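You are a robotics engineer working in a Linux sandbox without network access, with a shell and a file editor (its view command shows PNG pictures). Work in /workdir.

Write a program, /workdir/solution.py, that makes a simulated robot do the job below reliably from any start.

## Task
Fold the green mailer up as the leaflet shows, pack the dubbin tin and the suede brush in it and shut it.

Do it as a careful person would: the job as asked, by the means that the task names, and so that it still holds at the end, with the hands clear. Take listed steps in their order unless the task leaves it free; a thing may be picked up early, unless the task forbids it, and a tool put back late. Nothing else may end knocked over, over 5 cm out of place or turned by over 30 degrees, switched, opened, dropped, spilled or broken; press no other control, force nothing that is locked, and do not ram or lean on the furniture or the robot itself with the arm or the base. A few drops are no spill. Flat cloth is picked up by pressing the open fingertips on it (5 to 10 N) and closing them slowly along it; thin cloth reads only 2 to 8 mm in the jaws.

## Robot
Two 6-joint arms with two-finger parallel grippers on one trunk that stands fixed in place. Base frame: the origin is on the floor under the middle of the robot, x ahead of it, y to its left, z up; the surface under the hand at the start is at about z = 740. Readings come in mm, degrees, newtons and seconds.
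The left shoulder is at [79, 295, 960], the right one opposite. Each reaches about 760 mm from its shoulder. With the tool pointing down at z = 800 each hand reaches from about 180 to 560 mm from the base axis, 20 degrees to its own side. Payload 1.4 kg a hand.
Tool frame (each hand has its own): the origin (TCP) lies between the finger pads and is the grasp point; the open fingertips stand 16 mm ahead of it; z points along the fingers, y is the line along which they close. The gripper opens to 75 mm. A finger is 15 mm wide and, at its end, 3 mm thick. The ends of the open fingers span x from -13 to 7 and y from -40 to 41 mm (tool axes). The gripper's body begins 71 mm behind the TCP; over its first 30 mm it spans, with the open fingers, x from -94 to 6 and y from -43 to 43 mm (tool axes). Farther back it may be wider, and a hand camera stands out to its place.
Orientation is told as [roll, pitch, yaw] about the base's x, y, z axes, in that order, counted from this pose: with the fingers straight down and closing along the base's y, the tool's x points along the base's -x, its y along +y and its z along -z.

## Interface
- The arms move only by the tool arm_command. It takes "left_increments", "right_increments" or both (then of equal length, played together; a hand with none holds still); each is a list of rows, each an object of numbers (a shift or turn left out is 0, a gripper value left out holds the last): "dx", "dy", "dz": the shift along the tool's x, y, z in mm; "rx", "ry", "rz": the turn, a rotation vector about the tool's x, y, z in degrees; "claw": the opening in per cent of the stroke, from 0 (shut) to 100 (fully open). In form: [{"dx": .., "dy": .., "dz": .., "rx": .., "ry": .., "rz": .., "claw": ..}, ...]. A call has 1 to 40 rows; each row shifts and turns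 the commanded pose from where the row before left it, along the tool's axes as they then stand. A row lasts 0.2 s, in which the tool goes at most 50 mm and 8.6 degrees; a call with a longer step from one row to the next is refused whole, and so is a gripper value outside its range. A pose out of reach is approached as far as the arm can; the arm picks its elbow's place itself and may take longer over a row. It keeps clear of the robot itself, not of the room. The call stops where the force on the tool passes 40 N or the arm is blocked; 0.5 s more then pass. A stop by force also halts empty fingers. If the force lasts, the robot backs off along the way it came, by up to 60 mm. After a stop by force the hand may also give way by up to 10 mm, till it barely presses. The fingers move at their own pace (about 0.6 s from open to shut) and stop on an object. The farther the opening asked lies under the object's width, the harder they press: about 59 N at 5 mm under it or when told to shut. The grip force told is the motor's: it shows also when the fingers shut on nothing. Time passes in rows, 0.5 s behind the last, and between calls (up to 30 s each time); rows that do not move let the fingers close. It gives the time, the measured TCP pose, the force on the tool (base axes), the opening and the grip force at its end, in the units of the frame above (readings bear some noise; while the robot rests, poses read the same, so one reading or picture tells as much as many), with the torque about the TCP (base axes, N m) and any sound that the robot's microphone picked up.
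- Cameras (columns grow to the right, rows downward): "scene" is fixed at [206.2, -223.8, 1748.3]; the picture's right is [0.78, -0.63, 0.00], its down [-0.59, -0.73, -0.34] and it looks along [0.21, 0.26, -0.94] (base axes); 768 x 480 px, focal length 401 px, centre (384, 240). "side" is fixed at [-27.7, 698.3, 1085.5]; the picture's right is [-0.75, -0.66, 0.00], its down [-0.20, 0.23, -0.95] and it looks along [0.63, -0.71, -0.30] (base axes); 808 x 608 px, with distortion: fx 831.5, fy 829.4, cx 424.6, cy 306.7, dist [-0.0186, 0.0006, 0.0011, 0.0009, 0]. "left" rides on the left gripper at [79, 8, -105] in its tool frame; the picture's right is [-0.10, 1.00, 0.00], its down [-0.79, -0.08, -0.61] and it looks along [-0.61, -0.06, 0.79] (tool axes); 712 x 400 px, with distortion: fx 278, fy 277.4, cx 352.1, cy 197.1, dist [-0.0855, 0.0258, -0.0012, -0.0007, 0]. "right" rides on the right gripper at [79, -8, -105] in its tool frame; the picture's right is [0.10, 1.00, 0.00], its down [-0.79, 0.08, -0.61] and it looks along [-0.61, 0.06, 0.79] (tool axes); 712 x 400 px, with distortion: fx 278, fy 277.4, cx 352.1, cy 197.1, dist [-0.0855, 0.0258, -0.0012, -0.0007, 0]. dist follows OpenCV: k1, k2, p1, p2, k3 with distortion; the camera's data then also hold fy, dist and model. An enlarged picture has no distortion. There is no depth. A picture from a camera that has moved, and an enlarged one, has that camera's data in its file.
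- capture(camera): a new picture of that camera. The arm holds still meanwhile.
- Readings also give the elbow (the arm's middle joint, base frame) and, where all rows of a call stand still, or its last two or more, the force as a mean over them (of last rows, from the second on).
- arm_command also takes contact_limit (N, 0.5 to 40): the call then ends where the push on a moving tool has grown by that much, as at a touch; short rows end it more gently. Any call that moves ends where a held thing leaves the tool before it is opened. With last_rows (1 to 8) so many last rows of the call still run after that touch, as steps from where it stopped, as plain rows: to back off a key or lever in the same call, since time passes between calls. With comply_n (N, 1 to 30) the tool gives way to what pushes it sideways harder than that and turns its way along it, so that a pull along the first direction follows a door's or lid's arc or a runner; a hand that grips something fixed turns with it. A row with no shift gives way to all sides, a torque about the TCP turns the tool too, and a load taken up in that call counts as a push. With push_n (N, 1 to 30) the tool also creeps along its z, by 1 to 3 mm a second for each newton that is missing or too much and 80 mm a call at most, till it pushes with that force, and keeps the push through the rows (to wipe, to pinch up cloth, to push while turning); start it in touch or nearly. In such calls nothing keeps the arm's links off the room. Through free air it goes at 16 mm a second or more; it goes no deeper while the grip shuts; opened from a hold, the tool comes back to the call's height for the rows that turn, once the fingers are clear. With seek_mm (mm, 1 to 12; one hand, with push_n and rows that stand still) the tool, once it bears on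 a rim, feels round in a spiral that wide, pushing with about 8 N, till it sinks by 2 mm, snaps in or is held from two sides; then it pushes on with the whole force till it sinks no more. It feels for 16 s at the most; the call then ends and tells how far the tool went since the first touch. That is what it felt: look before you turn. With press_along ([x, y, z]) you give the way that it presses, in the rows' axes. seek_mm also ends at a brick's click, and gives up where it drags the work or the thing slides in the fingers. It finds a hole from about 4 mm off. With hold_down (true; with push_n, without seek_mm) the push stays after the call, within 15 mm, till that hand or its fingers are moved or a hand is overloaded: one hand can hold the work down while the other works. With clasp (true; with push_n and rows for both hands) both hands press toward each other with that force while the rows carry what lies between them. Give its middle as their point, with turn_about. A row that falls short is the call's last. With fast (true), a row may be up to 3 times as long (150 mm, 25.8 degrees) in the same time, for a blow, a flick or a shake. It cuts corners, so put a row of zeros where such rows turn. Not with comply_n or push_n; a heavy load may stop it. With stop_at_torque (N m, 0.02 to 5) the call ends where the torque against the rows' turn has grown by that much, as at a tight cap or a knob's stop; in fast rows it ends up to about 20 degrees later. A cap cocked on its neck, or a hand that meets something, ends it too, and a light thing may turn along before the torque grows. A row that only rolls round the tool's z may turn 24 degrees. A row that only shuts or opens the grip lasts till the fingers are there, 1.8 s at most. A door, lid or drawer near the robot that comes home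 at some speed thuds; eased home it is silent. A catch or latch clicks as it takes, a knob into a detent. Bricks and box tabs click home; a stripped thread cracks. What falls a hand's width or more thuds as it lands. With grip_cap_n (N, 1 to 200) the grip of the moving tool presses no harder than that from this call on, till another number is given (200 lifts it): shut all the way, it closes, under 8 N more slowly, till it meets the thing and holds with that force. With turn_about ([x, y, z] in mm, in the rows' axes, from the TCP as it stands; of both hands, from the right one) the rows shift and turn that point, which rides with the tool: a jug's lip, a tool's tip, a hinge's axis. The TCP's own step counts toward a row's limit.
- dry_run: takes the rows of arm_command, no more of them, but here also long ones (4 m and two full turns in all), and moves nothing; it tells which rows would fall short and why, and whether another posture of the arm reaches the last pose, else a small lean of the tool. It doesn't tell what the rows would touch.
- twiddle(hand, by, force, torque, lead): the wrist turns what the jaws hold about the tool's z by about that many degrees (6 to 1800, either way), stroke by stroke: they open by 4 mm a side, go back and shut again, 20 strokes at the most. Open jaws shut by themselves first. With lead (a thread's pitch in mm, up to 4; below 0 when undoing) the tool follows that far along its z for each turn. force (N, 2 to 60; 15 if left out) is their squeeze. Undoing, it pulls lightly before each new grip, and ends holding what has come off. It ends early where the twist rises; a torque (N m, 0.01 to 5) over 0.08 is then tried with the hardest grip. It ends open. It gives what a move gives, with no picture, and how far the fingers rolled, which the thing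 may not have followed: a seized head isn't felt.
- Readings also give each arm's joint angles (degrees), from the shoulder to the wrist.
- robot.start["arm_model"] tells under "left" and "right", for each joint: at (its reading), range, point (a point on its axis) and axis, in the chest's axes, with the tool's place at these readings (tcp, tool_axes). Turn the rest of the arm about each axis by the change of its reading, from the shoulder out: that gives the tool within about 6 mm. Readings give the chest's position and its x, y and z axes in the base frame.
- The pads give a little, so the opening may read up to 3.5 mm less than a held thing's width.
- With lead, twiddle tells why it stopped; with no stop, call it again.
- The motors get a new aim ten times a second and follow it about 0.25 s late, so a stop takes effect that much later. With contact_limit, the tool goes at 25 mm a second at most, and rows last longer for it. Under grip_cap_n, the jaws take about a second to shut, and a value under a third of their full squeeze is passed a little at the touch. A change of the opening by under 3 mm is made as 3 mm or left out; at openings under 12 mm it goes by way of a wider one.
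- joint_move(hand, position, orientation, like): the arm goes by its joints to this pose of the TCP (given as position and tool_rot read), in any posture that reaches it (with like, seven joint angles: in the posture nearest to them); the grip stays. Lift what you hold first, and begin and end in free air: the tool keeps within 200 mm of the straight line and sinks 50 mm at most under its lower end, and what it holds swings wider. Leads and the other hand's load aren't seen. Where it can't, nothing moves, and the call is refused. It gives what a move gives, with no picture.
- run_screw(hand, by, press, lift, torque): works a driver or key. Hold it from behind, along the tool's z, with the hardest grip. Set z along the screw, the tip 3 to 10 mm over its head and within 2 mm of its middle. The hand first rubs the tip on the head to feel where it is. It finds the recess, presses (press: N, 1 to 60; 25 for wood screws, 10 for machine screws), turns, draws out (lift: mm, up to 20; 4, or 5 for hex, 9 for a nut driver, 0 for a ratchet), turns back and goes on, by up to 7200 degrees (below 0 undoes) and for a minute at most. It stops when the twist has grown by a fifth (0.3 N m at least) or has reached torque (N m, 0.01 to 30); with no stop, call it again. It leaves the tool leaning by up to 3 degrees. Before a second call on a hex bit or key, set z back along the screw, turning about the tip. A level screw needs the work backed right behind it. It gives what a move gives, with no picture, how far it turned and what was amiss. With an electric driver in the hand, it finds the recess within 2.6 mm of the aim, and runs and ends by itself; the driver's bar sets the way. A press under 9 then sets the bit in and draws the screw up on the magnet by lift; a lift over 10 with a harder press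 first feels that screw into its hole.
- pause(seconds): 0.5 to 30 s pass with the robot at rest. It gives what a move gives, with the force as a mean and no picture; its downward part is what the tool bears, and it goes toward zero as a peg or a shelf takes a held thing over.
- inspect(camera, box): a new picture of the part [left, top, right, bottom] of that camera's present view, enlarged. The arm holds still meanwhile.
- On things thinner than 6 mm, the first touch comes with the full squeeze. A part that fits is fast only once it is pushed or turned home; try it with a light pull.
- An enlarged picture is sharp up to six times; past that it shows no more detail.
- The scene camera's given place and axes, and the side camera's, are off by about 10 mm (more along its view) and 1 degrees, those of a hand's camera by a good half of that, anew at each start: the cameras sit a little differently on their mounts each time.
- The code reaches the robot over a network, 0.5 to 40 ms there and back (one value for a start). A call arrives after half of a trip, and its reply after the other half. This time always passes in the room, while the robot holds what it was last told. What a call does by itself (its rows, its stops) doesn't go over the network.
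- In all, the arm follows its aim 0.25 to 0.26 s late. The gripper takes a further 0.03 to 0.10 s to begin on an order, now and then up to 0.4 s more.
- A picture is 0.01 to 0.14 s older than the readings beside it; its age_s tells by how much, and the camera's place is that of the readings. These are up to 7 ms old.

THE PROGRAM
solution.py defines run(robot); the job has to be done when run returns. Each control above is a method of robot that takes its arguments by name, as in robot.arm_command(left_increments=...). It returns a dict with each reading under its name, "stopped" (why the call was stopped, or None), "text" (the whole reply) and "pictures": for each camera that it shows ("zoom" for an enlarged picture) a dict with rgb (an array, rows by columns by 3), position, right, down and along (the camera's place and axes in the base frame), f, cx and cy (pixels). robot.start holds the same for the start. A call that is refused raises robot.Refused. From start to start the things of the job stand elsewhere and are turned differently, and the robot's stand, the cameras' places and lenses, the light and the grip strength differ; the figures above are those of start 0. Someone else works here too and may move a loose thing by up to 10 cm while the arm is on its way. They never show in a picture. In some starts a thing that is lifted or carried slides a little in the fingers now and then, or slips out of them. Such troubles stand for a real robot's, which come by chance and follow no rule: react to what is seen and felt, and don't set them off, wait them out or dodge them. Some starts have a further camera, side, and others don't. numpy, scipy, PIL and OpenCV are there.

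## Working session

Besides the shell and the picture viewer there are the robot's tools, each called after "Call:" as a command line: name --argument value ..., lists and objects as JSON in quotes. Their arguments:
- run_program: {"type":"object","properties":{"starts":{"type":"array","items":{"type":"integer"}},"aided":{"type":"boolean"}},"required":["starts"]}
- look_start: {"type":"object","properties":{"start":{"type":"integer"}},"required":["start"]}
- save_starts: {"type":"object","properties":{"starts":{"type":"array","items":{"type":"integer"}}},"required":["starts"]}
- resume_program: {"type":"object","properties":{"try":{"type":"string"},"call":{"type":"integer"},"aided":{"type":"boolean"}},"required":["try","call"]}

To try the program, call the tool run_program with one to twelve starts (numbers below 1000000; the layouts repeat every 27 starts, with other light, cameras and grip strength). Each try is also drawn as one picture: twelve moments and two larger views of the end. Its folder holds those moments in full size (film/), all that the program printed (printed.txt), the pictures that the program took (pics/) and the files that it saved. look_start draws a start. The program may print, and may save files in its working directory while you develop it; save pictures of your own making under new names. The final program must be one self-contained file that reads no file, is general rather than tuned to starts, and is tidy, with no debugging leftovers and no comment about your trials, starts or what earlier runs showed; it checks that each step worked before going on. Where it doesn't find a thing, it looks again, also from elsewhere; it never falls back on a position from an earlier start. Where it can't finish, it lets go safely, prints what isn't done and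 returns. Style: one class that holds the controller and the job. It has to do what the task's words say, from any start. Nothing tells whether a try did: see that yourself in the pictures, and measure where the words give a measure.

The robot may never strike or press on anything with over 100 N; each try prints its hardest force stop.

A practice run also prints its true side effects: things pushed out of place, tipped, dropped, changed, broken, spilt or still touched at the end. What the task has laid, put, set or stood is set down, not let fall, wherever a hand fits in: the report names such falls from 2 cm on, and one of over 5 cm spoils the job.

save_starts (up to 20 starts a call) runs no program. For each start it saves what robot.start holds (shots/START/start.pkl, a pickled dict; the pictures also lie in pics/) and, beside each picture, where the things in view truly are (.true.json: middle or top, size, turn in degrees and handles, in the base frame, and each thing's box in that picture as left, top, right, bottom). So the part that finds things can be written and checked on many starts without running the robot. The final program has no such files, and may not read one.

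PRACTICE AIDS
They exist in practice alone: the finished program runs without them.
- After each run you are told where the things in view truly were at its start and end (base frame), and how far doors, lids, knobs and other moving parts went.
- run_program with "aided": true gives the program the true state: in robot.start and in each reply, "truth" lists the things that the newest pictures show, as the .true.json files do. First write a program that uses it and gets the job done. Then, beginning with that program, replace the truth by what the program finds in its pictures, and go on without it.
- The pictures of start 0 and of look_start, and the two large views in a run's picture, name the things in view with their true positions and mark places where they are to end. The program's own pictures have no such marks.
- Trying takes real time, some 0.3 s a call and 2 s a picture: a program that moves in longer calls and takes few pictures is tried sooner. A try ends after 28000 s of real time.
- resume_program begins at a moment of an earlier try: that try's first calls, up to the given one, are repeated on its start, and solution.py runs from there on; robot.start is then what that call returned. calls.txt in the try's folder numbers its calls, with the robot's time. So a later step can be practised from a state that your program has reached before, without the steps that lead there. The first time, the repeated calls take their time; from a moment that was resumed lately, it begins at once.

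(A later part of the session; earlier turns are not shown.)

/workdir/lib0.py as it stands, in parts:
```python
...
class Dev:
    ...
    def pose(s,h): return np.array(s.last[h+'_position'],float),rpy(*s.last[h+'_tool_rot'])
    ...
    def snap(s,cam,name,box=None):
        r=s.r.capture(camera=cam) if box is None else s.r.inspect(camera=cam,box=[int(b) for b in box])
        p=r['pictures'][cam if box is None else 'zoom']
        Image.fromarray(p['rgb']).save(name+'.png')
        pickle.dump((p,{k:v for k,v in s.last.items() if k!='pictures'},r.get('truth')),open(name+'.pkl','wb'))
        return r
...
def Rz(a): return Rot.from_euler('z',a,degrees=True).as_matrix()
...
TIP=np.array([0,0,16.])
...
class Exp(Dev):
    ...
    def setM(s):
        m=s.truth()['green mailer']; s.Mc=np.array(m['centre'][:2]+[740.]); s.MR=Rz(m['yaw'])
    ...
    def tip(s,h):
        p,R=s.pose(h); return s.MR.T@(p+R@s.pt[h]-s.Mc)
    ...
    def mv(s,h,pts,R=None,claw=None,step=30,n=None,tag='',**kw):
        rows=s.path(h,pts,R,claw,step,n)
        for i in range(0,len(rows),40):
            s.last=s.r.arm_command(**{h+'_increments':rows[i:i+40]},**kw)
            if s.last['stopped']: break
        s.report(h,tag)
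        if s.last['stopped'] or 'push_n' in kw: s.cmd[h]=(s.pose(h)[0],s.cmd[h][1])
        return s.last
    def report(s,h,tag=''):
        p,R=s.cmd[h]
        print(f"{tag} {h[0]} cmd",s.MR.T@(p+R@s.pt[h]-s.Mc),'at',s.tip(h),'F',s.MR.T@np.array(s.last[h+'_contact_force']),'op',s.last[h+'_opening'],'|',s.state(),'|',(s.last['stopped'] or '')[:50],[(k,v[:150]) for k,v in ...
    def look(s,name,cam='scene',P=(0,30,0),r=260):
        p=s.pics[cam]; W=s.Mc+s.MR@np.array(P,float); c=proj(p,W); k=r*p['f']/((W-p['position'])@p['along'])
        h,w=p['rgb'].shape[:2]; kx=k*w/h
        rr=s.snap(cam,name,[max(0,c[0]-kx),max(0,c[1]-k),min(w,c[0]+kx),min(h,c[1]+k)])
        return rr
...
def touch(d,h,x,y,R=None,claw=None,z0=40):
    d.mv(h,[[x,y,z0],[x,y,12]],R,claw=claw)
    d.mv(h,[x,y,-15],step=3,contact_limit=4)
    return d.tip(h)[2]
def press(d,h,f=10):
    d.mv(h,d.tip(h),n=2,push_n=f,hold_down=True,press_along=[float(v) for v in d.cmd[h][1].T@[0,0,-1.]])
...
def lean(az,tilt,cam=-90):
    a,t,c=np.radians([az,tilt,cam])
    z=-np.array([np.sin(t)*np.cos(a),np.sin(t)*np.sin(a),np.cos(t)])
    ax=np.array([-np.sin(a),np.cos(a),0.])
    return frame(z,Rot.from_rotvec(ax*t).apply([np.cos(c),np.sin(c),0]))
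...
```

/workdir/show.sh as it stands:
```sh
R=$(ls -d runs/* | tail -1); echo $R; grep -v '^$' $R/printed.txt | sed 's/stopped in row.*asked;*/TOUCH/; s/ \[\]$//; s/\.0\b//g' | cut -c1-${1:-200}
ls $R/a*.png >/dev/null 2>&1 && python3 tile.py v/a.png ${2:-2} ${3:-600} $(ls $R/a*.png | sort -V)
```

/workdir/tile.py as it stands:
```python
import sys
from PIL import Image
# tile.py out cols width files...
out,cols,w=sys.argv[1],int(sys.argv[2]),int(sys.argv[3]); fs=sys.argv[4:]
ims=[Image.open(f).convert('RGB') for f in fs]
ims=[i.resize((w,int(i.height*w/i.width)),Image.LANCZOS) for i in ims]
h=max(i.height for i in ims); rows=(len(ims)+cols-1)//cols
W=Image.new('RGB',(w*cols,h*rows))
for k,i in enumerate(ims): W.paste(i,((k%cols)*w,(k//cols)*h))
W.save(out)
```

View /workdir/start0/pics/000_scene.png

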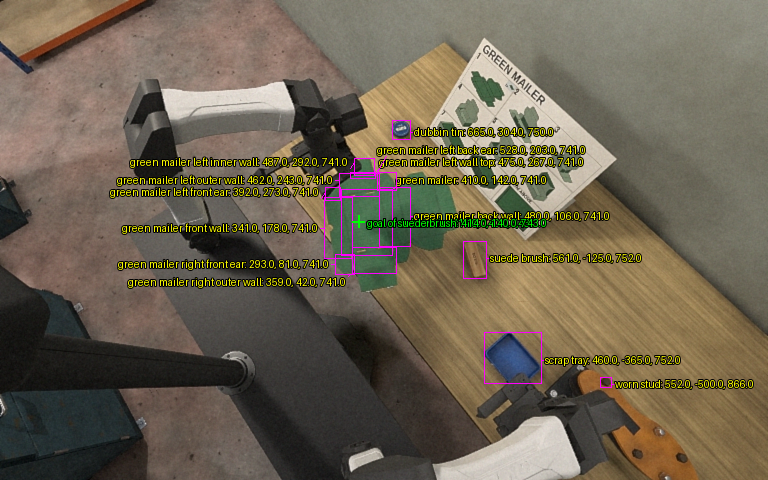

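View /workdir/start0/pics/000_side.png

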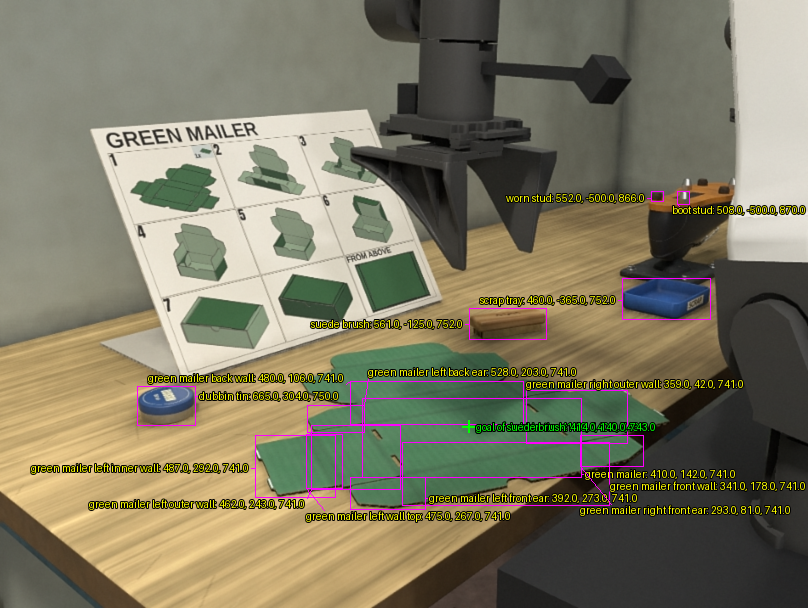

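View /workdir/v/rect.png

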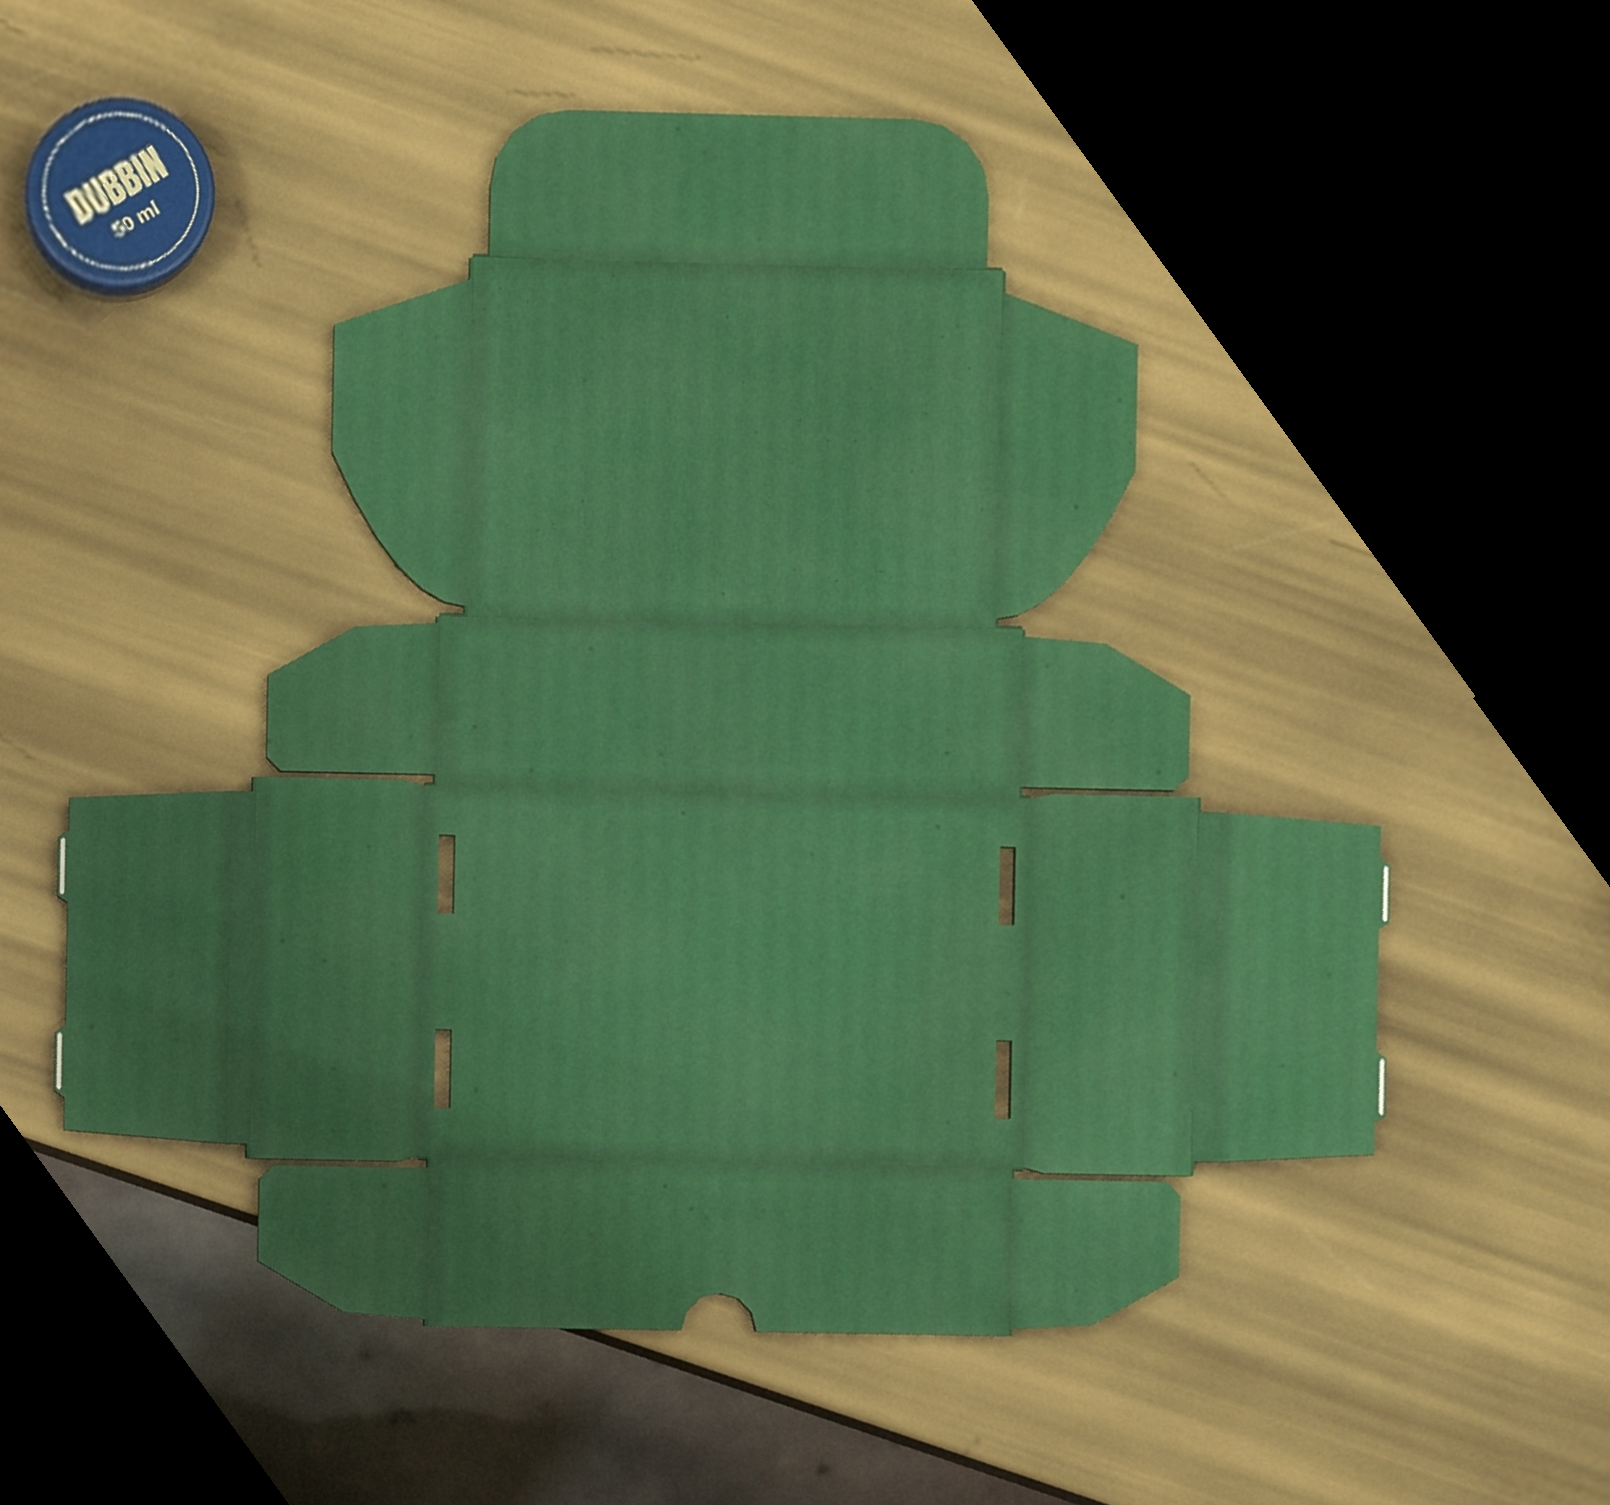

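```bash
cd /workdir && ls v && cat e1.py && cat runs/008_start9/printed.txt | grep -v '^$' | cut -c1-200 | head -60 && python3 -c "
import json
t=json.load(open('shots/9/pics/000_scene.true.json'))
for x in (t if isinstance(t,list) else t['things']): print(x)
"
```

```text
a.png
b.png
m.png
rect.png
scenes0.png
scenes1.png
scenes2.png
def run(robot):
    d=Dev(robot)
    side=robot.start['pictures']['side']
    print(robot.start['text'])
    r=d.go('left',d.cmd['left'][0])
    print(r['text']); print(r.keys())
    for i in range(3): d.go('left',d.cmd['left'][0])
    P=np.array([330,230,830.])
    for k,(yaw,claw) in enumerate([(0,100),(-48,100),(-48,0),(42,0),(42,100)]):
        d.go('left',P,rpy(0,0,yaw),claw=claw)
        d.go('left',P,n=4)
        c=proj(side,P+[0,0,70])
        d.snap('side',f's{k}',[c[0]-200,c[1]-150,c[0]+200,c[1]+150])
        d.snap('left',f'h{k}')
    d.go('left',P,rpy(0,0,0))
    for dp in [(50,0,0),(-50,0,0),(0,-50,0),(0,50,0),(0,0,30),(0,0,-30),(3,0,0),(3,0,0),(3,0,0),(-3,0,0),(-3,0,0),(-3,0,0),(0,0,3),(0,0,3),(0,0,3),(0,0,-3),(0,0,-3),(0,0,-3),(0,3,0),(0,3,0),(0,3,0),(0,-3,0),(0,-3,0),(0,-3,0)]:
        P=P+dp; d.go('left',P)
    print(robot.dry_run(left_increments=d.rows('left',[330,-400,800],rpy(0,0,0),n=4)))
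 l cmd [-30.  -0.  12.] at [-34.5  -1.7  11.2] F [0.6 1.4 1.6] op 0.0 | M[351.0, 6.0, 741.0] -82.0 t0  |  []
 l cmd [-30.  -0. -15.] at [-30.3   0.6   0.4] F [-0.9  0.1  2. ] op 0.0 | M[351.0, 4.0, 741.0] -82.0 t0  | stopped in row 7 (left hand): the force on the too []
 l cmd [-30.3   0.6   0.4] at [-27.7   0.1  -1.5] F [-4.5 -0.7 10.5] op 0.0 | M[351.0, 1.0, 741.0] -82.0 t0  |  []
tilt 0.2 -0.5
 r cmd [200.   0.  12.] at [204.4  -3.5  14.3] F [0.1 0.4 0. ] op 75.0 | M[351.0, 0.0, 741.0] -82.0 t0  |  []
 r cmd [200.   0. -15.] at [202.6  -0.8  -0.1] F [ 0.1 -1.2  1.9] op 75.0 | M[351.0, 0.0, 741.0] -82.0 t0  | stopped in row 7 (right hand): the force on the to []
 r cmd [178.    0.   -0.6] at [192.4  -1.    0.3] F [ 7.  -2.8  1.3] op 75.0 | M[351.0, 0.0, 741.0] -82.0 t0  |  []
 r cmd [150.   -0.   47.4] at [150.6   1.9  44.6] F [-1.  -1.2 -0.5] op 75.0 | M[351.0, 0.0, 741.0] -82.0 t0 RT=2 RI=1 |  []
 r cmd [205.  -0.  45.] at [204.1  -0.4  43.2] F [-0.3  2.6 -1.4] op 75.0 | M[351.0, 0.0, 741.0] -82.0 t0 RT=2 RI=1 |  []
tilt 0.5 -0.5
 r cmd [200.   0.  12.] at [200.   -3.2  13.7] F [0.1 0.3 0.4] op 75.0 | M[351.0, -1.0, 741.0] -82.0 t0 RT=2 RI=1 |  []
 r cmd [200.   0. -15.] at [198.4  -0.7   1. ] F [-0.5 -1.1  0.7] op 74.9 | M[351.0, -1.0, 741.0] -82.0 t0 RT=2 RI=1 | stopped in row 7 (right hand): the force on the to []
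 r cmd [178.    0.    0.5] at [192.2  -0.8   0.5] F [ 7.8  1.4 11.7] op 75.0 | M[351.0, -1.0, 741.0] -82.0 t0 RT=2 RI=1 |  []
 r cmd [150.   -0.   48.5] at [161.2   0.8  43.4] F [2.6 0.  0.6] op 75.0 | M[351.0, -1.0, 741.0] -82.0 t0 RO=8 RT=38 RI=17 |  []
 r cmd [205.  -0.  45.] at [205.6   2.9  44.3] F [ 0.3 -0.1 -0.1] op 75.0 | M[351.0, -1.0, 741.0] -82.0 t0 RT=15 RI=4 |  []
 r cmd [230.  -0.  60.] at [233.4   3.9  55.3] F [-1.6 -2.2  0.9] op 0.0 | M[351.0, -1.0, 741.0] -82.0 t0 RT=15 RI=4 |  []
 r cmd [215.   0.  12.] at [216.3  -3.   13.1] F [ 0.3 -0.6 -0.2] op 0.0 | M[351.0, -1.0, 741.0] -82.0 t0 RT=15 RI=4 |  []
 r cmd [215.   0. -15.] at [216.   -1.4   2.2] F [2.4 2.4 1.1] op 0.0 | M[351.0, -1.0, 741.0] -82.0 t0 RT=15 RI=4 | stopped in row 6 (right hand): the force on the to []
 r cmd [135.    0.   29.2] at [144.5   2.7  22.6] F [2.7 1.6 0.2] op 0.0 | M[348.0, 22.0, 741.0] -79.0 t0 RO=1 RT=35 RI=14 |  []
 r cmd [110.   0.  35.] at [117.7  -0.4  28.8] F [8.9 2.2 2.5] op 0.0 | M[348.0, 22.0, 741.0] -79.0 t0 RO=28 RT=29 RI=7 |  []
 r cmd [160.   0.  35.] at [158.9   5.4  33.2] F [-0.4 -2.8  1.1] op 0.0 | M[348.0, 22.0, 741.0] -79.0 t0 RO=13 RT=18 RI=6 |  []
 r cmd [95. -0. 35.] at [101.1  -1.2  30. ] F [ 4.5  1.7 -0.1] op 0.0 | M[348.0, 22.0, 741.0] -79.0 t0 RO=47 RT=16 RI=4 |  []
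 r cmd [160.   0.  35.] at [158.9   4.8  33.8] F [-0.7 -2.5  1.6] op 0.0 | M[348.0, 22.0, 741.0] -79.0 t0 RO=20 RT=16 RI=4 |  []
 r cmd [80.  0. 35.] at [83.1 -0.5 32. ] F [ 2.9  1.1 -0.3] op 0.0 | M[348.0, 22.0, 741.0] -79.0 t0 RO=70 RT=16 RI=4 |  []
 r cmd [160.   0.  35.] at [159.2   5.7  32.6] F [-0.  -2.2  0.6] op 0.0 | M[348.0, 22.0, 741.0] -79.0 t0 RO=32 RT=16 RI=4 |  []
 r cmd [65.  0. 35.] at [67.  -1.6 31.3] F [ 2.5  1.9 -0.6] op 0.0 | M[348.0, 22.0, 741.0] -79.0 t0 RO=100 RT=16 RI=4 |  []
 r cmd [160.   0.  35.] at [158.2   5.2  33.8] F [-0.5 -2.7  0.3] op 0.0 | M[348.0, 22.0, 741.0] -79.0 t0 RO=48 RT=16 RI=4 |  []
 r cmd [50. -0. 35.] at [50.5 -1.1 32.8] F [ 1.9  2.2 -0.2] op 0.0 | M[348.0, 21.0, 741.0] -79.0 t0 RO=126 RT=16 RI=4 |  []
 r cmd [160.   0.  35.] at [157.5   5.2  33.4] F [ 0.6 -2.1  0.9] op 0.0 | M[348.0, 21.0, 741.0] -79.0 t0 RO=62 RT=16 RI=4 |  []
 r cmd [160.   0.  35.] at [158.4   2.3  33.9] F [-1.1 -0.9  1.5] op 0.0 | M[348.0, 21.0, 741.0] -79.0 t0 RO=62 RT=16 RI=4 |  []
 r cmd [160.   0.  35.] at [158.3   2.4  33.9] F [-1.  -0.5  1.1] op 0.0 | M[348.0, 21.0, 741.0] -79.0 t0 RO=62 RT=16 RI=4 |  []
 r cmd [160.   0.  35.] at [158.3   2.5  33.8] F [-0.3 -0.5  0.3] op 0.0 | M[348.0, 21.0, 741.0] -79.0 t0 RO=62 RT=16 RI=4 |  []
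{'name': 'green mailer', 'centre': [351.0, 6.0, 741.0], 'size': [176.0, 107.0, 3.0], 'yaw': -82.0, 'tilt': 0, 'foot_top_z': [740.0, 743.0], 'box': [299, 252, 395, 360]}
{'name': 'dubbin tin', 'centre': [469.0, 288.0, 750.0], 'size': [54.0, 54.0, 20.0], 'yaw': 106.0, 'tilt': 0, 'foot_top_z': [740.0, 760.0]}
{'name': 'green mailer inside', 'top': [355.0, 6.0, 743.0], 'size': [132.0, 80.0], 'yaw': -82.0}
{'name': 'suede brush', 'centre': [564.0, -205.0, 752.0], 'size': [95.0, 34.0, 24.0], 'yaw': 164.0, 'tilt': 0, 'foot_top_z': [740.0, 764.0], 'box': [472, 358, 528, 382]}
{'name': 'boot stud', 'centre': [458.0, -600.0, 870.0], 'size': [16.0, 18.0, 25.0], 'yaw': -90.0, 'tilt': 0, 'foot_top_z': [857.0, 882.0]}
{'name': 'worn stud', 'centre': [502.0, -600.0, 866.0], 'size': [16.0, 18.0, 18.0], 'yaw': -90.0, 'tilt': 0, 'foot_top_z': [857.0, 876.0]}
{'name': 'green mailer left wall top', 'centre': [331.0, 145.0, 741.0], 'moves': 'turns', 'axis': [0.99, 0.14, 0.0], 'pivot': [332.0, 142.0, 741.0], 'now': 0.0, 'shut_open': [90.0, 0.0], 'box': [289, 229, 337, 255]}
{'name': 'green mailer left inner wall', 'centre': [327.0, 172.0, 741.0], 'handles': [[325.0, 188.0, 741.0]], 'moves': 'turns', 'axis': [0.99, 0.14, 0.0], 'pivot': [331.0, 149.0, 741.0], 'now': 0.0, 'shut_open': [90.0, 0.0], 'box': [280, 210, 335, 252]}
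{'name': 'green mailer left outer wall', 'centre': [335.0, 118.0, 741.0], 'moves': 'turns', 'axis': [0.99, 0.14, 0.0], 'pivot': [339.0, 93.0, 741.0], 'now': -0.0, 'shut_open': [90.0, 0.0], 'box': [288, 231, 350, 277]}
{'name': 'green mailer left back ear', 'centre': [412.0, 124.0, 741.0], 'handles': [[405.0, 141.0, 741.0]], 'moves': 'turns', 'axis': [0.99, 0.14, 0.0], 'pivot': [417.0, 101.0, 741.0], 'now': 0.0, 'shut_open': [90.0, 0.0], 'box': [342, 225, 372, 253]}
{'name': 'scrap tray', 'centre': [410.0, -465.0, 752.0], 'size': [110.0, 85.0, 24.0], 'yaw': -90.0, 'tilt': 0, 'foot_top_z': [740.0, 764.0]}
{'name': 'green mailer left front ear', 'centre': [260.0, 102.0, 741.0], 'handles': [[261.0, 121.0, 741.0]], 'moves': 'turns', 'axis': [0.99, 0.14, 0.0], 'pivot': [261.0, 79.0, 741.0], 'now': -0.0, 'shut_open': [90.0, 0.0], 'box': [273, 259, 299, 290]}
{'name': 'green mailer left lid wing', 'centre': [492.0, 121.0, 741.0], 'handles': [[502.0, 137.0, 741.0]], 'moves': 'turns', 'axis': [0.99, 0.14, 0.0], 'pivot': [492.0, 104.0, 741.0], 'now': 0.0, 'shut_open': [90.0, 0.0], 'box': [376, 210, 419, 244]}
{'name': 'green mailer back wall', 'centre': [429.0, 17.0, 741.0], 'moves': 'turns', 'axis': [0.14, -0.99, 0.0], 'pivot': [404.0, 13.0, 741.0], 'now': -0.0, 'shut_open': [90.0, 0.0], 'box': [351, 242, 417, 330]}
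{'name': 'green mailer front wall', 'centre': [274.0, -5.0, 741.0], 'moves': 'turns', 'axis': [-0.14, 0.99, 0.0], 'pivot': [298.0, -2.0, 741.0], 'now': 0.0, 'shut_open': [90.0, 0.0], 'box': [277, 279, 341, 372]}
{'name': 'green mailer lid', 'centre': [504.0, 28.0, 741.0], 'moves': 'turns', 'axis': [0.14, -0.99, 0.0], 'pivot': [453.0, 20.0, 741.0], 'now': -0.0, 'shut_open': [90.0, 0.0], 'box': [376, 222, 463, 314]}
```

```bash
cd /workdir && python3 - <<'E'
import json,glob
for s in range(27):
    T={}
    for f in glob.glob(f'shots/{s}/pics/*.true.json'):
        t=json.load(open(f))
        for x in (t if isinstance(t,list) else t['things']): T[x['name']]=x
    g=lambda n:(T[n]['centre'][:2],T[n]['yaw']) if n in T else None
    print(s,g('green mailer'),g('dubbin tin'),g('suede brush'),g('scrap tray'))
E
cat > e3.py <<'E'
IN=np.array([0,37.5,16.])
def fing(d,h,R,op,toward):
    "tool point: inner tip edge of the finger that lies toward the given mailer direction"
    s=np.sign(R[:,1]@np.array(toward,float)); d.pt=dict(d.pt); d.pt[h]=np.array([0,s*op/2,16.])
def arcy(c,r,a0,a1,n,x,sy,z0=1.5):
    r=np.broadcast_to(np.linspace(*r,n) if np.ndim(r) else r,n)
    return [[x,sy*(c+q*np.cos(np.radians(a))),z0+q*np.sin(np.radians(a))] for q,a in zip(r,np.linspace(a0,a1,n))]
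def run(robot):
    d=Exp(robot); d.setM()
    d.mv('left',d.tip('left')+[0,0,20]); 
    touch(d,'left',-45,0,lean(190,35),0,30); press(d,'left',20)
    d.pics={c:robot.capture(camera=c)['pictures'][c] for c in ['scene','side']}
    R=lean(-90,28,0); fing(d,'right',R,36,[0,-1,0])
    d.mv('right',[50,-110,100],R,claw=48)
    d.snap('right','b'); d.mv('right',[50,-110,60]); d.setM()
    z=touch(d,'right',50,-108)
    d.mv('right',[50,-87,z-.5],step=4)
    d.mv('right',arcy(53.5,34,0,60,7,50,-1,z))
    d.snap('right','a0')
    for hold in(0,3,7,20,30):
        d.mv('right',arcy(53.5,36,60,150,10,50,-1,4))
        if hold: d.last=robot.pause(seconds=hold); d.report('right')
        d.mv('right',arcy(53.5,36,140,40,10,50,-1,4))
    d.look('a1','side',(0,0,30),160)
    print('\n'*3000)
E
cat lib0.py e3.py > solution.py
```

```text
0 ([410.0, 142.0], -117.0) ([665.0, 304.0], 159.0) ([561.0, -125.0], 64.0) ([460.0, -365.0], -90.0)
1 ([440.0, 87.0], -177.0) ([496.0, 318.0], -97.0) ([582.0, -161.0], -90.0) ([410.0, -415.0], -90.0)
2 ([326.0, 71.0], -83.0) ([312.0, 375.0], 137.0) ([415.0, -179.0], -58.0) ([360.0, -365.0], -90.0)
3 ([409.0, -19.0], -72.0) ([561.0, 219.0], -41.0) ([511.0, -292.0], 37.0) ([460.0, -465.0], -90.0)
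4 ([490.0, 136.0], 170.0) ([405.0, 355.0], -71.0) ([610.0, -246.0], 65.0) ([460.0, -365.0], -90.0)
5 ([386.0, -54.0], -80.0) ([326.0, 242.0], -58.0) ([597.0, -214.0], 134.0) ([410.0, -465.0], -90.0)
6 ([378.0, -49.0], -82.0) ([581.0, 160.0], 137.0) ([308.0, -274.0], 98.0) None
7 ([534.0, 79.0], 55.0) ([557.0, 266.0], 29.0) ([499.0, -259.0], 17.0) None
8 ([512.0, 58.0], 162.0) ([473.0, 245.0], -123.0) ([463.0, -315.0], 24.0) None
9 ([351.0, 6.0], -82.0) ([469.0, 288.0], 106.0) ([564.0, -205.0], 164.0) ([410.0, -465.0], -90.0)
10 ([419.0, 41.0], -50.0) ([478.0, 305.0], -70.0) ([341.0, -263.0], -125.0) None
11 ([534.0, 54.0], 115.0) ([502.0, 359.0], 91.0) ([398.0, -181.0], -105.0) None
12 ([414.0, -31.0], -26.0) ([442.0, 298.0], -42.0) ([374.0, -230.0], 81.0) None
13 ([435.0, 10.0], -22.0) ([471.0, 350.0], 112.0) ([552.0, -140.0], 55.0) ([460.0, -365.0], -90.0)
14 ([458.0, -176.0], 146.0) ([502.0, 88.0], -32.0) ([588.0, -410.0], -96.0) ([460.0, -565.0], -90.0)
15 ([433.0, -43.0], -120.0) ([546.0, 235.0], -28.0) ([588.0, -262.0], 76.0) ([460.0, -465.0], -90.0)
16 ([426.0, -37.0], -123.0) ([502.0, 208.0], 141.0) ([398.0, -275.0], -14.0) ([410.0, -465.0], -90.0)
17 ([461.0, 112.0], -84.0) ([424.0, 363.0], 48.0) ([735.0, -163.0], 153.0) ([510.0, -415.0], -90.0)
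18 ([408.0, 117.0], 176.0) ([359.0, 303.0], 141.0) ([345.0, -264.0], 162.0) None
19 ([471.0, -83.0], -62.0) ([547.0, 172.0], 180.0) ([557.0, -362.0], 46.0) ([410.0, -565.0], -90.0)
20 ([483.0, 79.0], -71.0) ([496.0, 295.0], -64.0) ([718.0, -239.0], -62.0) ([510.0, -465.0], -90.0)
21 ([450.0, -53.0], -130.0) ([385.0, 248.0], 51.0) ([494.0, -333.0], -58.0) ([460.0, -465.0], -90.0)
22 ([520.0, -183.0], 61.0) ([460.0, 161.0], -26.0) ([380.0, -391.0], -115.0) ([410.0, -565.0], -90.0)
23 ([437.0, 53.0], -113.0) ([413.0, 266.0], 80.0) ([481.0, -257.0], -98.0) None
24 ([382.0, -163.0], -75.0) ([288.0, 195.0], -170.0) ([364.0, -394.0], -99.0) ([360.0, -565.0], -90.0)
25 ([389.0, -166.0], -31.0) ([628.0, 278.0], -144.0) ([340.0, -330.0], -101.0) None
26 ([428.0, 93.0], -41.0) ([424.0, 408.0], 121.0) ([330.0, -187.0], 165.0) None
```

Call:
run_program --starts '[9]' --aided true

```text
start 9: the program ran to its end; ended at 105 s after 29 calls; force stops 0; side effects: care box is still touched; picture: runs/010_start9/film.png
truly, at the start (base frame, mm): green mailer middle [351.0, 6.0, 741.0], turned -82.0 degrees; dubbin tin middle [469.0, 288.0, 750.0], turned 106.0 degrees; green mailer inside top [355.0, 6.0, 743.0], turned -82.0 degrees; suede brush middle [564.0, -205.0, 752.0], turned 164.0 degrees; boot stud middle [458.0, -600.0, 870.0], turned -90.0 degrees; worn stud middle [502.0, -600.0, 866.0], turned -90.0 degrees; green mailer left wall top middle [331.0, 145.0, 741.0], turned to 0.0 degrees (shut 90.0, open 0.0); green mailer left inner wall middle [327.0, 172.0, 741.0], turned to 0.0 degrees (shut 90.0, open 0.0); green mailer left outer wall middle [335.0, 118.0, 741.0], turned to -0.0 degrees (shut 90.0, open 0.0); green mailer left back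 ear middle [412.0, 124.0, 741.0], turned to 0.0 degrees (shut 90.0, open 0.0); scrap tray middle [410.0, -465.0, 752.0], turned -90.0 degrees; green mailer left front ear middle [260.0, 102.0, 741.0], turned to -0.0 degrees (shut 90.0, open 0.0); green mailer left lid wing middle [492.0, 121.0, 741.0], turned to 0.0 degrees (shut 90.0, open 0.0); green mailer back wall middle [429.0, 17.0, 741.0], turned to -0.0 degrees (shut 90.0, open 0.0); green mailer front wall middle [274.0, -5.0, 741.0], turned to 0.0 degrees (shut 90.0, open 0.0); green mailer lid middle [504.0, 28.0, 741.0], turned to -0.0 degrees (shut 90.0, open 0.0)
truly, at the end (base frame, mm): green mailer middle [366.0, -18.0, 741.0], turned -77.0 degrees; dubbin tin middle [469.0, 288.0, 750.0], turned 106.0 degrees; green mailer inside top [370.0, -17.0, 743.0], turned -77.0 degrees; suede brush middle [564.0, -205.0, 752.0], turned 164.0 degrees; green mailer left outer wall middle [340.0, 92.0, 742.0], turned to 0.1 degrees (shut 90.0, open 0.0); green mailer front wall middle [290.0, -36.0, 741.0], turned to 0.0 degrees (shut 90.0, open 0.0); green mailer right front ear middle [316.0, -141.0, 742.0], turned to 0.0 degrees (shut 90.0, open 0.0); green mailer left wall top middle [334.0, 119.0, 742.0], turned to -0.0 degrees (shut 90.0, open 0.0); green mailer left front ear middle [266.0, 70.0, 742.0], turned to 0.0 degrees (shut 90.0, open 0.0); green mailer left back ear middle [416.0, 104.0, 742.0], turned to 0.1 degrees (shut 90.0, open 0.0); green mailer back wall middle [442.0, 0.0, 741.0], turned to -0.0 degrees (shut 90.0, open 0.0); green mailer left inner wall middle [327.0, 146.0, 742.0], turned to -0.0 degrees (shut 90.0, open 0.0); green mailer right outer wall middle [392.0, -128.0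, 742.0], turned to 0.0 degrees (shut 90.0, open 0.0); green mailer right wall top middle [398.0, -155.0, 742.0], turned to -0.0 degrees (shut 90.0, open 0.0); green mailer right inner wall middle [404.0, -182.0, 742.0], turned to -0.0 degrees (shut 90.0, open 0.0); green mailer left lid wing middle [496.0, 109.0, 742.0], turned to 0.0 degrees (shut 90.0, open 0.0)
truly, parts that move: green mailer left wall top turns from 90 (shut) to 0 (open) degrees: 0 at the start, 0 to 0 on the way, -0 at the end; green mailer left inner wall turns from 90 (shut) to 0 (open) degrees: 0 at the start, 0 to 0 on the way, -0 at the end; green mailer left outer wall turns from 90 (shut) to 0 (open) degrees: -0 at the start, -0 to 0.1 on the way, 0.1 at the end; green mailer left back ear turns from 90 (shut) to 0 (open) degrees: 0 at the start, 0 to 0.1 on the way, 0.1 at the end; green mailer left front ear turns from 90 (shut) to 0 (open) degrees: -0 at the start, -0 to -0 on the way, 0 at the end; green mailer left lid wing turns from 90 (shut) to 0 (open) degrees: 0 at the start, 0 to 0 on the way, 0 at the end; green mailer back wall turns from 90 (shut) to 0 (open) degrees: -0 at the start, -0 to -0 on the way, -0 at the end; green mailer front wall turns from 90 (shut) to 0 (open) degrees: 0 at the start, 0 to 0 on the way, 0 at the end
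```

```bash
cd /workdir && sh show.sh
```

```text
runs/010_start9
 l cmd [-150.2   32.   215.9] at [-148.2   35.2  213.8] F [ 0.3  0.6 -0.1] op 75 | M[351, 6, 741] -82 t0  | 
 l cmd [-45.   0.  12.] at [-50.   -2.4  10.7] F [-1.   1.2  1. ] op 0 | M[351, 6, 741] -82 t0  | 
 l cmd [-45.   0. -15.] at [-44.5   0.3  -1.4] F [-0.8  0.7  0.3] op 0 | M[352, 3, 741] -82 t0  | stopped in row 7 (left hand): the force on the too
 l cmd [-44.5   0.3  -1.4] at [-37.    1.3  -4.1] F [-6.4 -0.7 13.2] op 0 | M[353, -5, 741] -82 t0  | 
 r cmd [  50. -110.  100.] at [  51.8 -115.2   98.4] F [ 2.2 -0.4 -0.2] op 36 | M[356, -14, 741] -81 t0  | 
 r cmd [  50. -110.   60.] at [  53.5 -113.9   60.6] F [ 0.1 -0.5  1.6] op 36 | M[356, -14, 741] -81 t0  | 
 r cmd [  50. -108.   12.] at [  55.7 -111.    13.4] F [-0.7 -0.4  0.3] op 36 | M[356, -15, 741] -81 t0  | 
 r cmd [  50. -108.  -15.] at [  52.  -107.6    2. ] F [ 0.8 -0.7  0.8] op 36 | M[357, -16, 741] -81 t0  | stopped in row 6 (right hand): the force on the to
 r cmd [ 50.  -87.    1.5] at [ 52.9 -90.5   1.6] F [ 0.9 -4.3  6.1] op 36 | M[366, -17, 741] -77 t0  | 
 r cmd [ 50.  -70.5  31.4] at [ 48.6 -69.9  30.4] F [-0.9  0.  -1.1] op 36 | M[366, -17, 741] -77 t0  | 
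 r cmd [ 50.  -22.3  22. ] at [ 51.6 -24.3  21.9] F [ 0.9 -1.5  1.4] op 36 | M[366, -17, 741] -77 t0  | 
 r cmd [ 50.  -81.1  27.1] at [ 48.6 -82.9  27.1] F [0.1 0.4 0.9] op 36 | M[366, -17, 741] -77 t0  | 
 r cmd [ 50.  -22.3  22. ] at [ 51.9 -24.6  22.6] F [ 1.2 -1.4  0.4] op 36 | M[366, -17, 741] -77 t0  | 
 r cmd [ 50.  -22.3  22. ] at [ 51.3 -23.6  22.7] F [ 0.5 -1.   1. ] op 36 | M[366, -17, 741] -77 t0  | 
 r cmd [ 50.  -81.1  27.1] at [ 48.4 -82.8  26.6] F [ 0.8 -0.3  1.7] op 36 | M[366, -17, 741] -77 t0  | 
 r cmd [ 50.  -22.3  22. ] at [ 51.3 -24.8  22.1] F [ 1.2 -2.3  0.7] op 36 | M[366, -17, 741] -77 t0  | 
 r cmd [ 50.  -22.3  22. ] at [ 50.8 -23.4  22.4] F [ 0.3 -0.8  0.2] op 36 | M[366, -18, 741] -77 t0  | 
 r cmd [ 50.  -81.1  27.1] at [ 48.1 -82.5  26.9] F [1.1 0.9 0.3] op 36 | M[366, -18, 741] -77 t0  | 
 r cmd [ 50.  -22.3  22. ] at [ 50.9 -24.9  22.7] F [ 1.  -1.4  1.2] op 36 | M[366, -18, 741] -77 t0  | 
 r cmd [ 50.  -22.3  22. ] at [ 50.1 -23.9  22.4] F [ 1.3 -0.1  0.7] op 36 | M[366, -18, 741] -77 t0  | 
 r cmd [ 50.  -81.1  27.1] at [ 48.6 -83.1  26.8] F [-0.1  0.   0.6] op 36 | M[366, -18, 741] -77 t0  | 
 r cmd [ 50.  -22.3  22. ] at [ 51.2 -24.9  21.7] F [ 1.6 -1.1  1.6] op 36 | M[366, -18, 741] -77 t0  | 
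 r cmd [ 50.  -22.3  22. ] at [ 50.4 -23.5  21.6] F [-0.4 -0.1  0.2] op 36 | M[366, -18, 741] -77 t0  | 
 r cmd [ 50.  -81.1  27.1] at [ 48.6 -83.2  27.3] F [0.3 0.2 1.4] op 36 | M[366, -18, 741] -77 t0  | 
```

```bash
cd /workdir && cat > e4.py <<'E'
def run(robot):
    d=Exp(robot); d.setM(); L=[]
    d.Mc=np.array([380,0,740.]); d.MR=Rz(-90)
    def rec(tag,h='left'):
        d.last=robot.pause(seconds=1)
        L.append((tag,d.cmd[h],{k:v for k,v in d.last.items() if k not in('pictures','truth')}))
        p,R=d.cmd[h]; q,Q=d.pose(h)
        print('>',tag,'cmd-at',d.MR.T@(p+R@TIP-d.Mc)-d.tip(h),'at',d.tip(h),'rot',d.MR.T@Rot.from_matrix(Q@R.T).as_rotvec(degrees=True),'F',d.MR.T@np.array(d.last['left_mean force'] if 'left_mean force' in d.last else d.last['left_contact_force']),d.last['t'])
    d.report=lambda *a:None
    for R in (lean(190,35),lean(-90,0),lean(225,30)):
        d.mv('left',[-215,-60,100],R,claw=0)
        d.mv('left',[-215,-60,12]); rec('air')
        z=touch(d,'left',-215,-60,z0=12); rec('touch')
        p=np.array([-215,-60,z])
        for o in [(0,0,-5),(0,0,-10),(0,0,-10),(-10,0,-10),(-10,0,-20),(-10,8,-20),(-10,-8,-20),(-10,0,-20),(-18,0,-20),(-2,0,-20),(-10,0,-20)]:
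            d.mv('left',p+o,step=5); rec(str(o))
        d.last=robot.pause(seconds=20); rec('wait')
        d.mv('left',p+[0,0,20],step=5); rec('up')
    pickle.dump(L,open('L.pkl','wb'))
    print('\n'*3000)
E
cat lib0.py e4.py > solution.py
```

```text
(no output)
```

Call:
run_program --starts '[9]' --aided true

```text
start 9: the program ran to its end; ended at 188 s after 96 calls; force stops 10, the hardest at 53 N; side effects: none; picture: runs/011_start9/film.png
truly, at the start (base frame, mm): green mailer middle [351.0, 6.0, 741.0], turned -82.0 degrees; dubbin tin middle [469.0, 288.0, 750.0], turned 106.0 degrees; green mailer inside top [355.0, 6.0, 743.0], turned -82.0 degrees; suede brush middle [564.0, -205.0, 752.0], turned 164.0 degrees; boot stud middle [458.0, -600.0, 870.0], turned -90.0 degrees; worn stud middle [502.0, -600.0, 866.0], turned -90.0 degrees; green mailer left wall top middle [331.0, 145.0, 741.0], turned to 0.0 degrees (shut 90.0, open 0.0); green mailer left inner wall middle [327.0, 172.0, 741.0], turned to 0.0 degrees (shut 90.0, open 0.0); green mailer left outer wall middle [335.0, 118.0, 741.0], turned to -0.0 degrees (shut 90.0, open 0.0); green mailer left back ear middle [412.0, 124.0, 741.0], turned to 0.0 degrees (shut 90.0, open 0.0); scrap tray middle [410.0, -465.0, 752.0], turned -90.0 degrees; green mailer left front ear middle [260.0, 102.0, 741.0], turned to -0.0 degrees (shut 90.0, open 0.0); green mailer left lid wing middle [492.0, 121.0, 741.0], turned to 0.0 degrees (shut 90.0, open 0.0); green mailer back wall middle [429.0, 17.0, 741.0], turned to -0.0 degrees (shut 90.0, open 0.0); green mailer front wall middle [274.0, -5.0, 741.0], turned to 0.0 degrees (shut 90.0, open 0.0); green mailer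 lid middle [504.0, 28.0, 741.0], turned to -0.0 degrees (shut 90.0, open 0.0)
truly, at the end (base frame, mm): green mailer middle [351.0, 6.0, 741.0], turned -82.0 degrees; dubbin tin middle [469.0, 288.0, 750.0], turned 106.0 degrees; green mailer inside top [355.0, 6.0, 743.0], turned -82.0 degrees; suede brush middle [564.0, -205.0, 752.0], turned 164.0 degrees; green mailer left inner wall middle [327.0, 172.0, 741.0], turned to 0.0 degrees (shut 90.0, open 0.0); green mailer left wall top middle [331.0, 145.0, 741.0], turned to -0.0 degrees (shut 90.0, open 0.0); green mailer left outer wall middle [335.0, 118.0, 741.0], turned to -0.0 degrees (shut 90.0, open 0.0); green mailer left front ear middle [260.0, 102.0, 741.0], turned to -0.0 degrees (shut 90.0, open 0.0); green mailer left back ear middle [412.0, 124.0, 741.0], turned to 0.0 degrees (shut 90.0, open 0.0); boot stud middle [458.0, -600.0, 870.0], turned -90.0 degrees; worn stud middle [502.0, -600.0, 866.0], turned -90.0 degrees; green mailer left lid wing middle [492.0, 121.0, 741.0], turned to 0.0 degrees (shut 90.0, open 0.0); scrap tray middle [410.0, -465.0, 752.0], turned -90.0 degrees; green mailer front wall middle [274.0, -5.0, 741.0], turned to -0.0 degrees (shut 90.0, open 0.0); green mailer back wall middle [429.0, 17.0, 741.0], turned to -0.0 degrees (shut 90.0, open 0.0); green mailer lid middle [504.0, 28.0, 741.0], turned to 0.0 degrees (shut 90.0, open 0.0)
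truly, parts that move: green mailer left wall top turns from 90 (shut) to 0 (open) degrees: 0 at the start, 0 to 0 on the way, -0 at the end; green mailer left inner wall turns from 90 (shut) to 0 (open) degrees: 0 at the start, 0 to 0 on the way, 0 at the end; green mailer left outer wall turns from 90 (shut) to 0 (open) degrees: -0 at the start, -0 to -0 on the way, -0 at the end; green mailer left back ear turns from 90 (shut) to 0 (open) degrees: 0 at the start, 0 to 0 on the way, 0 at the end; green mailer left front ear turns from 90 (shut) to 0 (open) degrees: -0 at the start, -0 to -0 on the way, -0 at the end; green mailer left lid wing turns from 90 (shut) to 0 (open) degrees: 0 at the start, 0 to 0 on the way, 0 at the end; green mailer back wall turns from 90 (shut) to 0 (open) degrees: -0 at the start, -0 to -0 on the way, -0 at the end; green mailer front wall turns from 90 (shut) to 0 (open) degrees: 0 at the start, 0 to 0 on the way, -0 at the end
```

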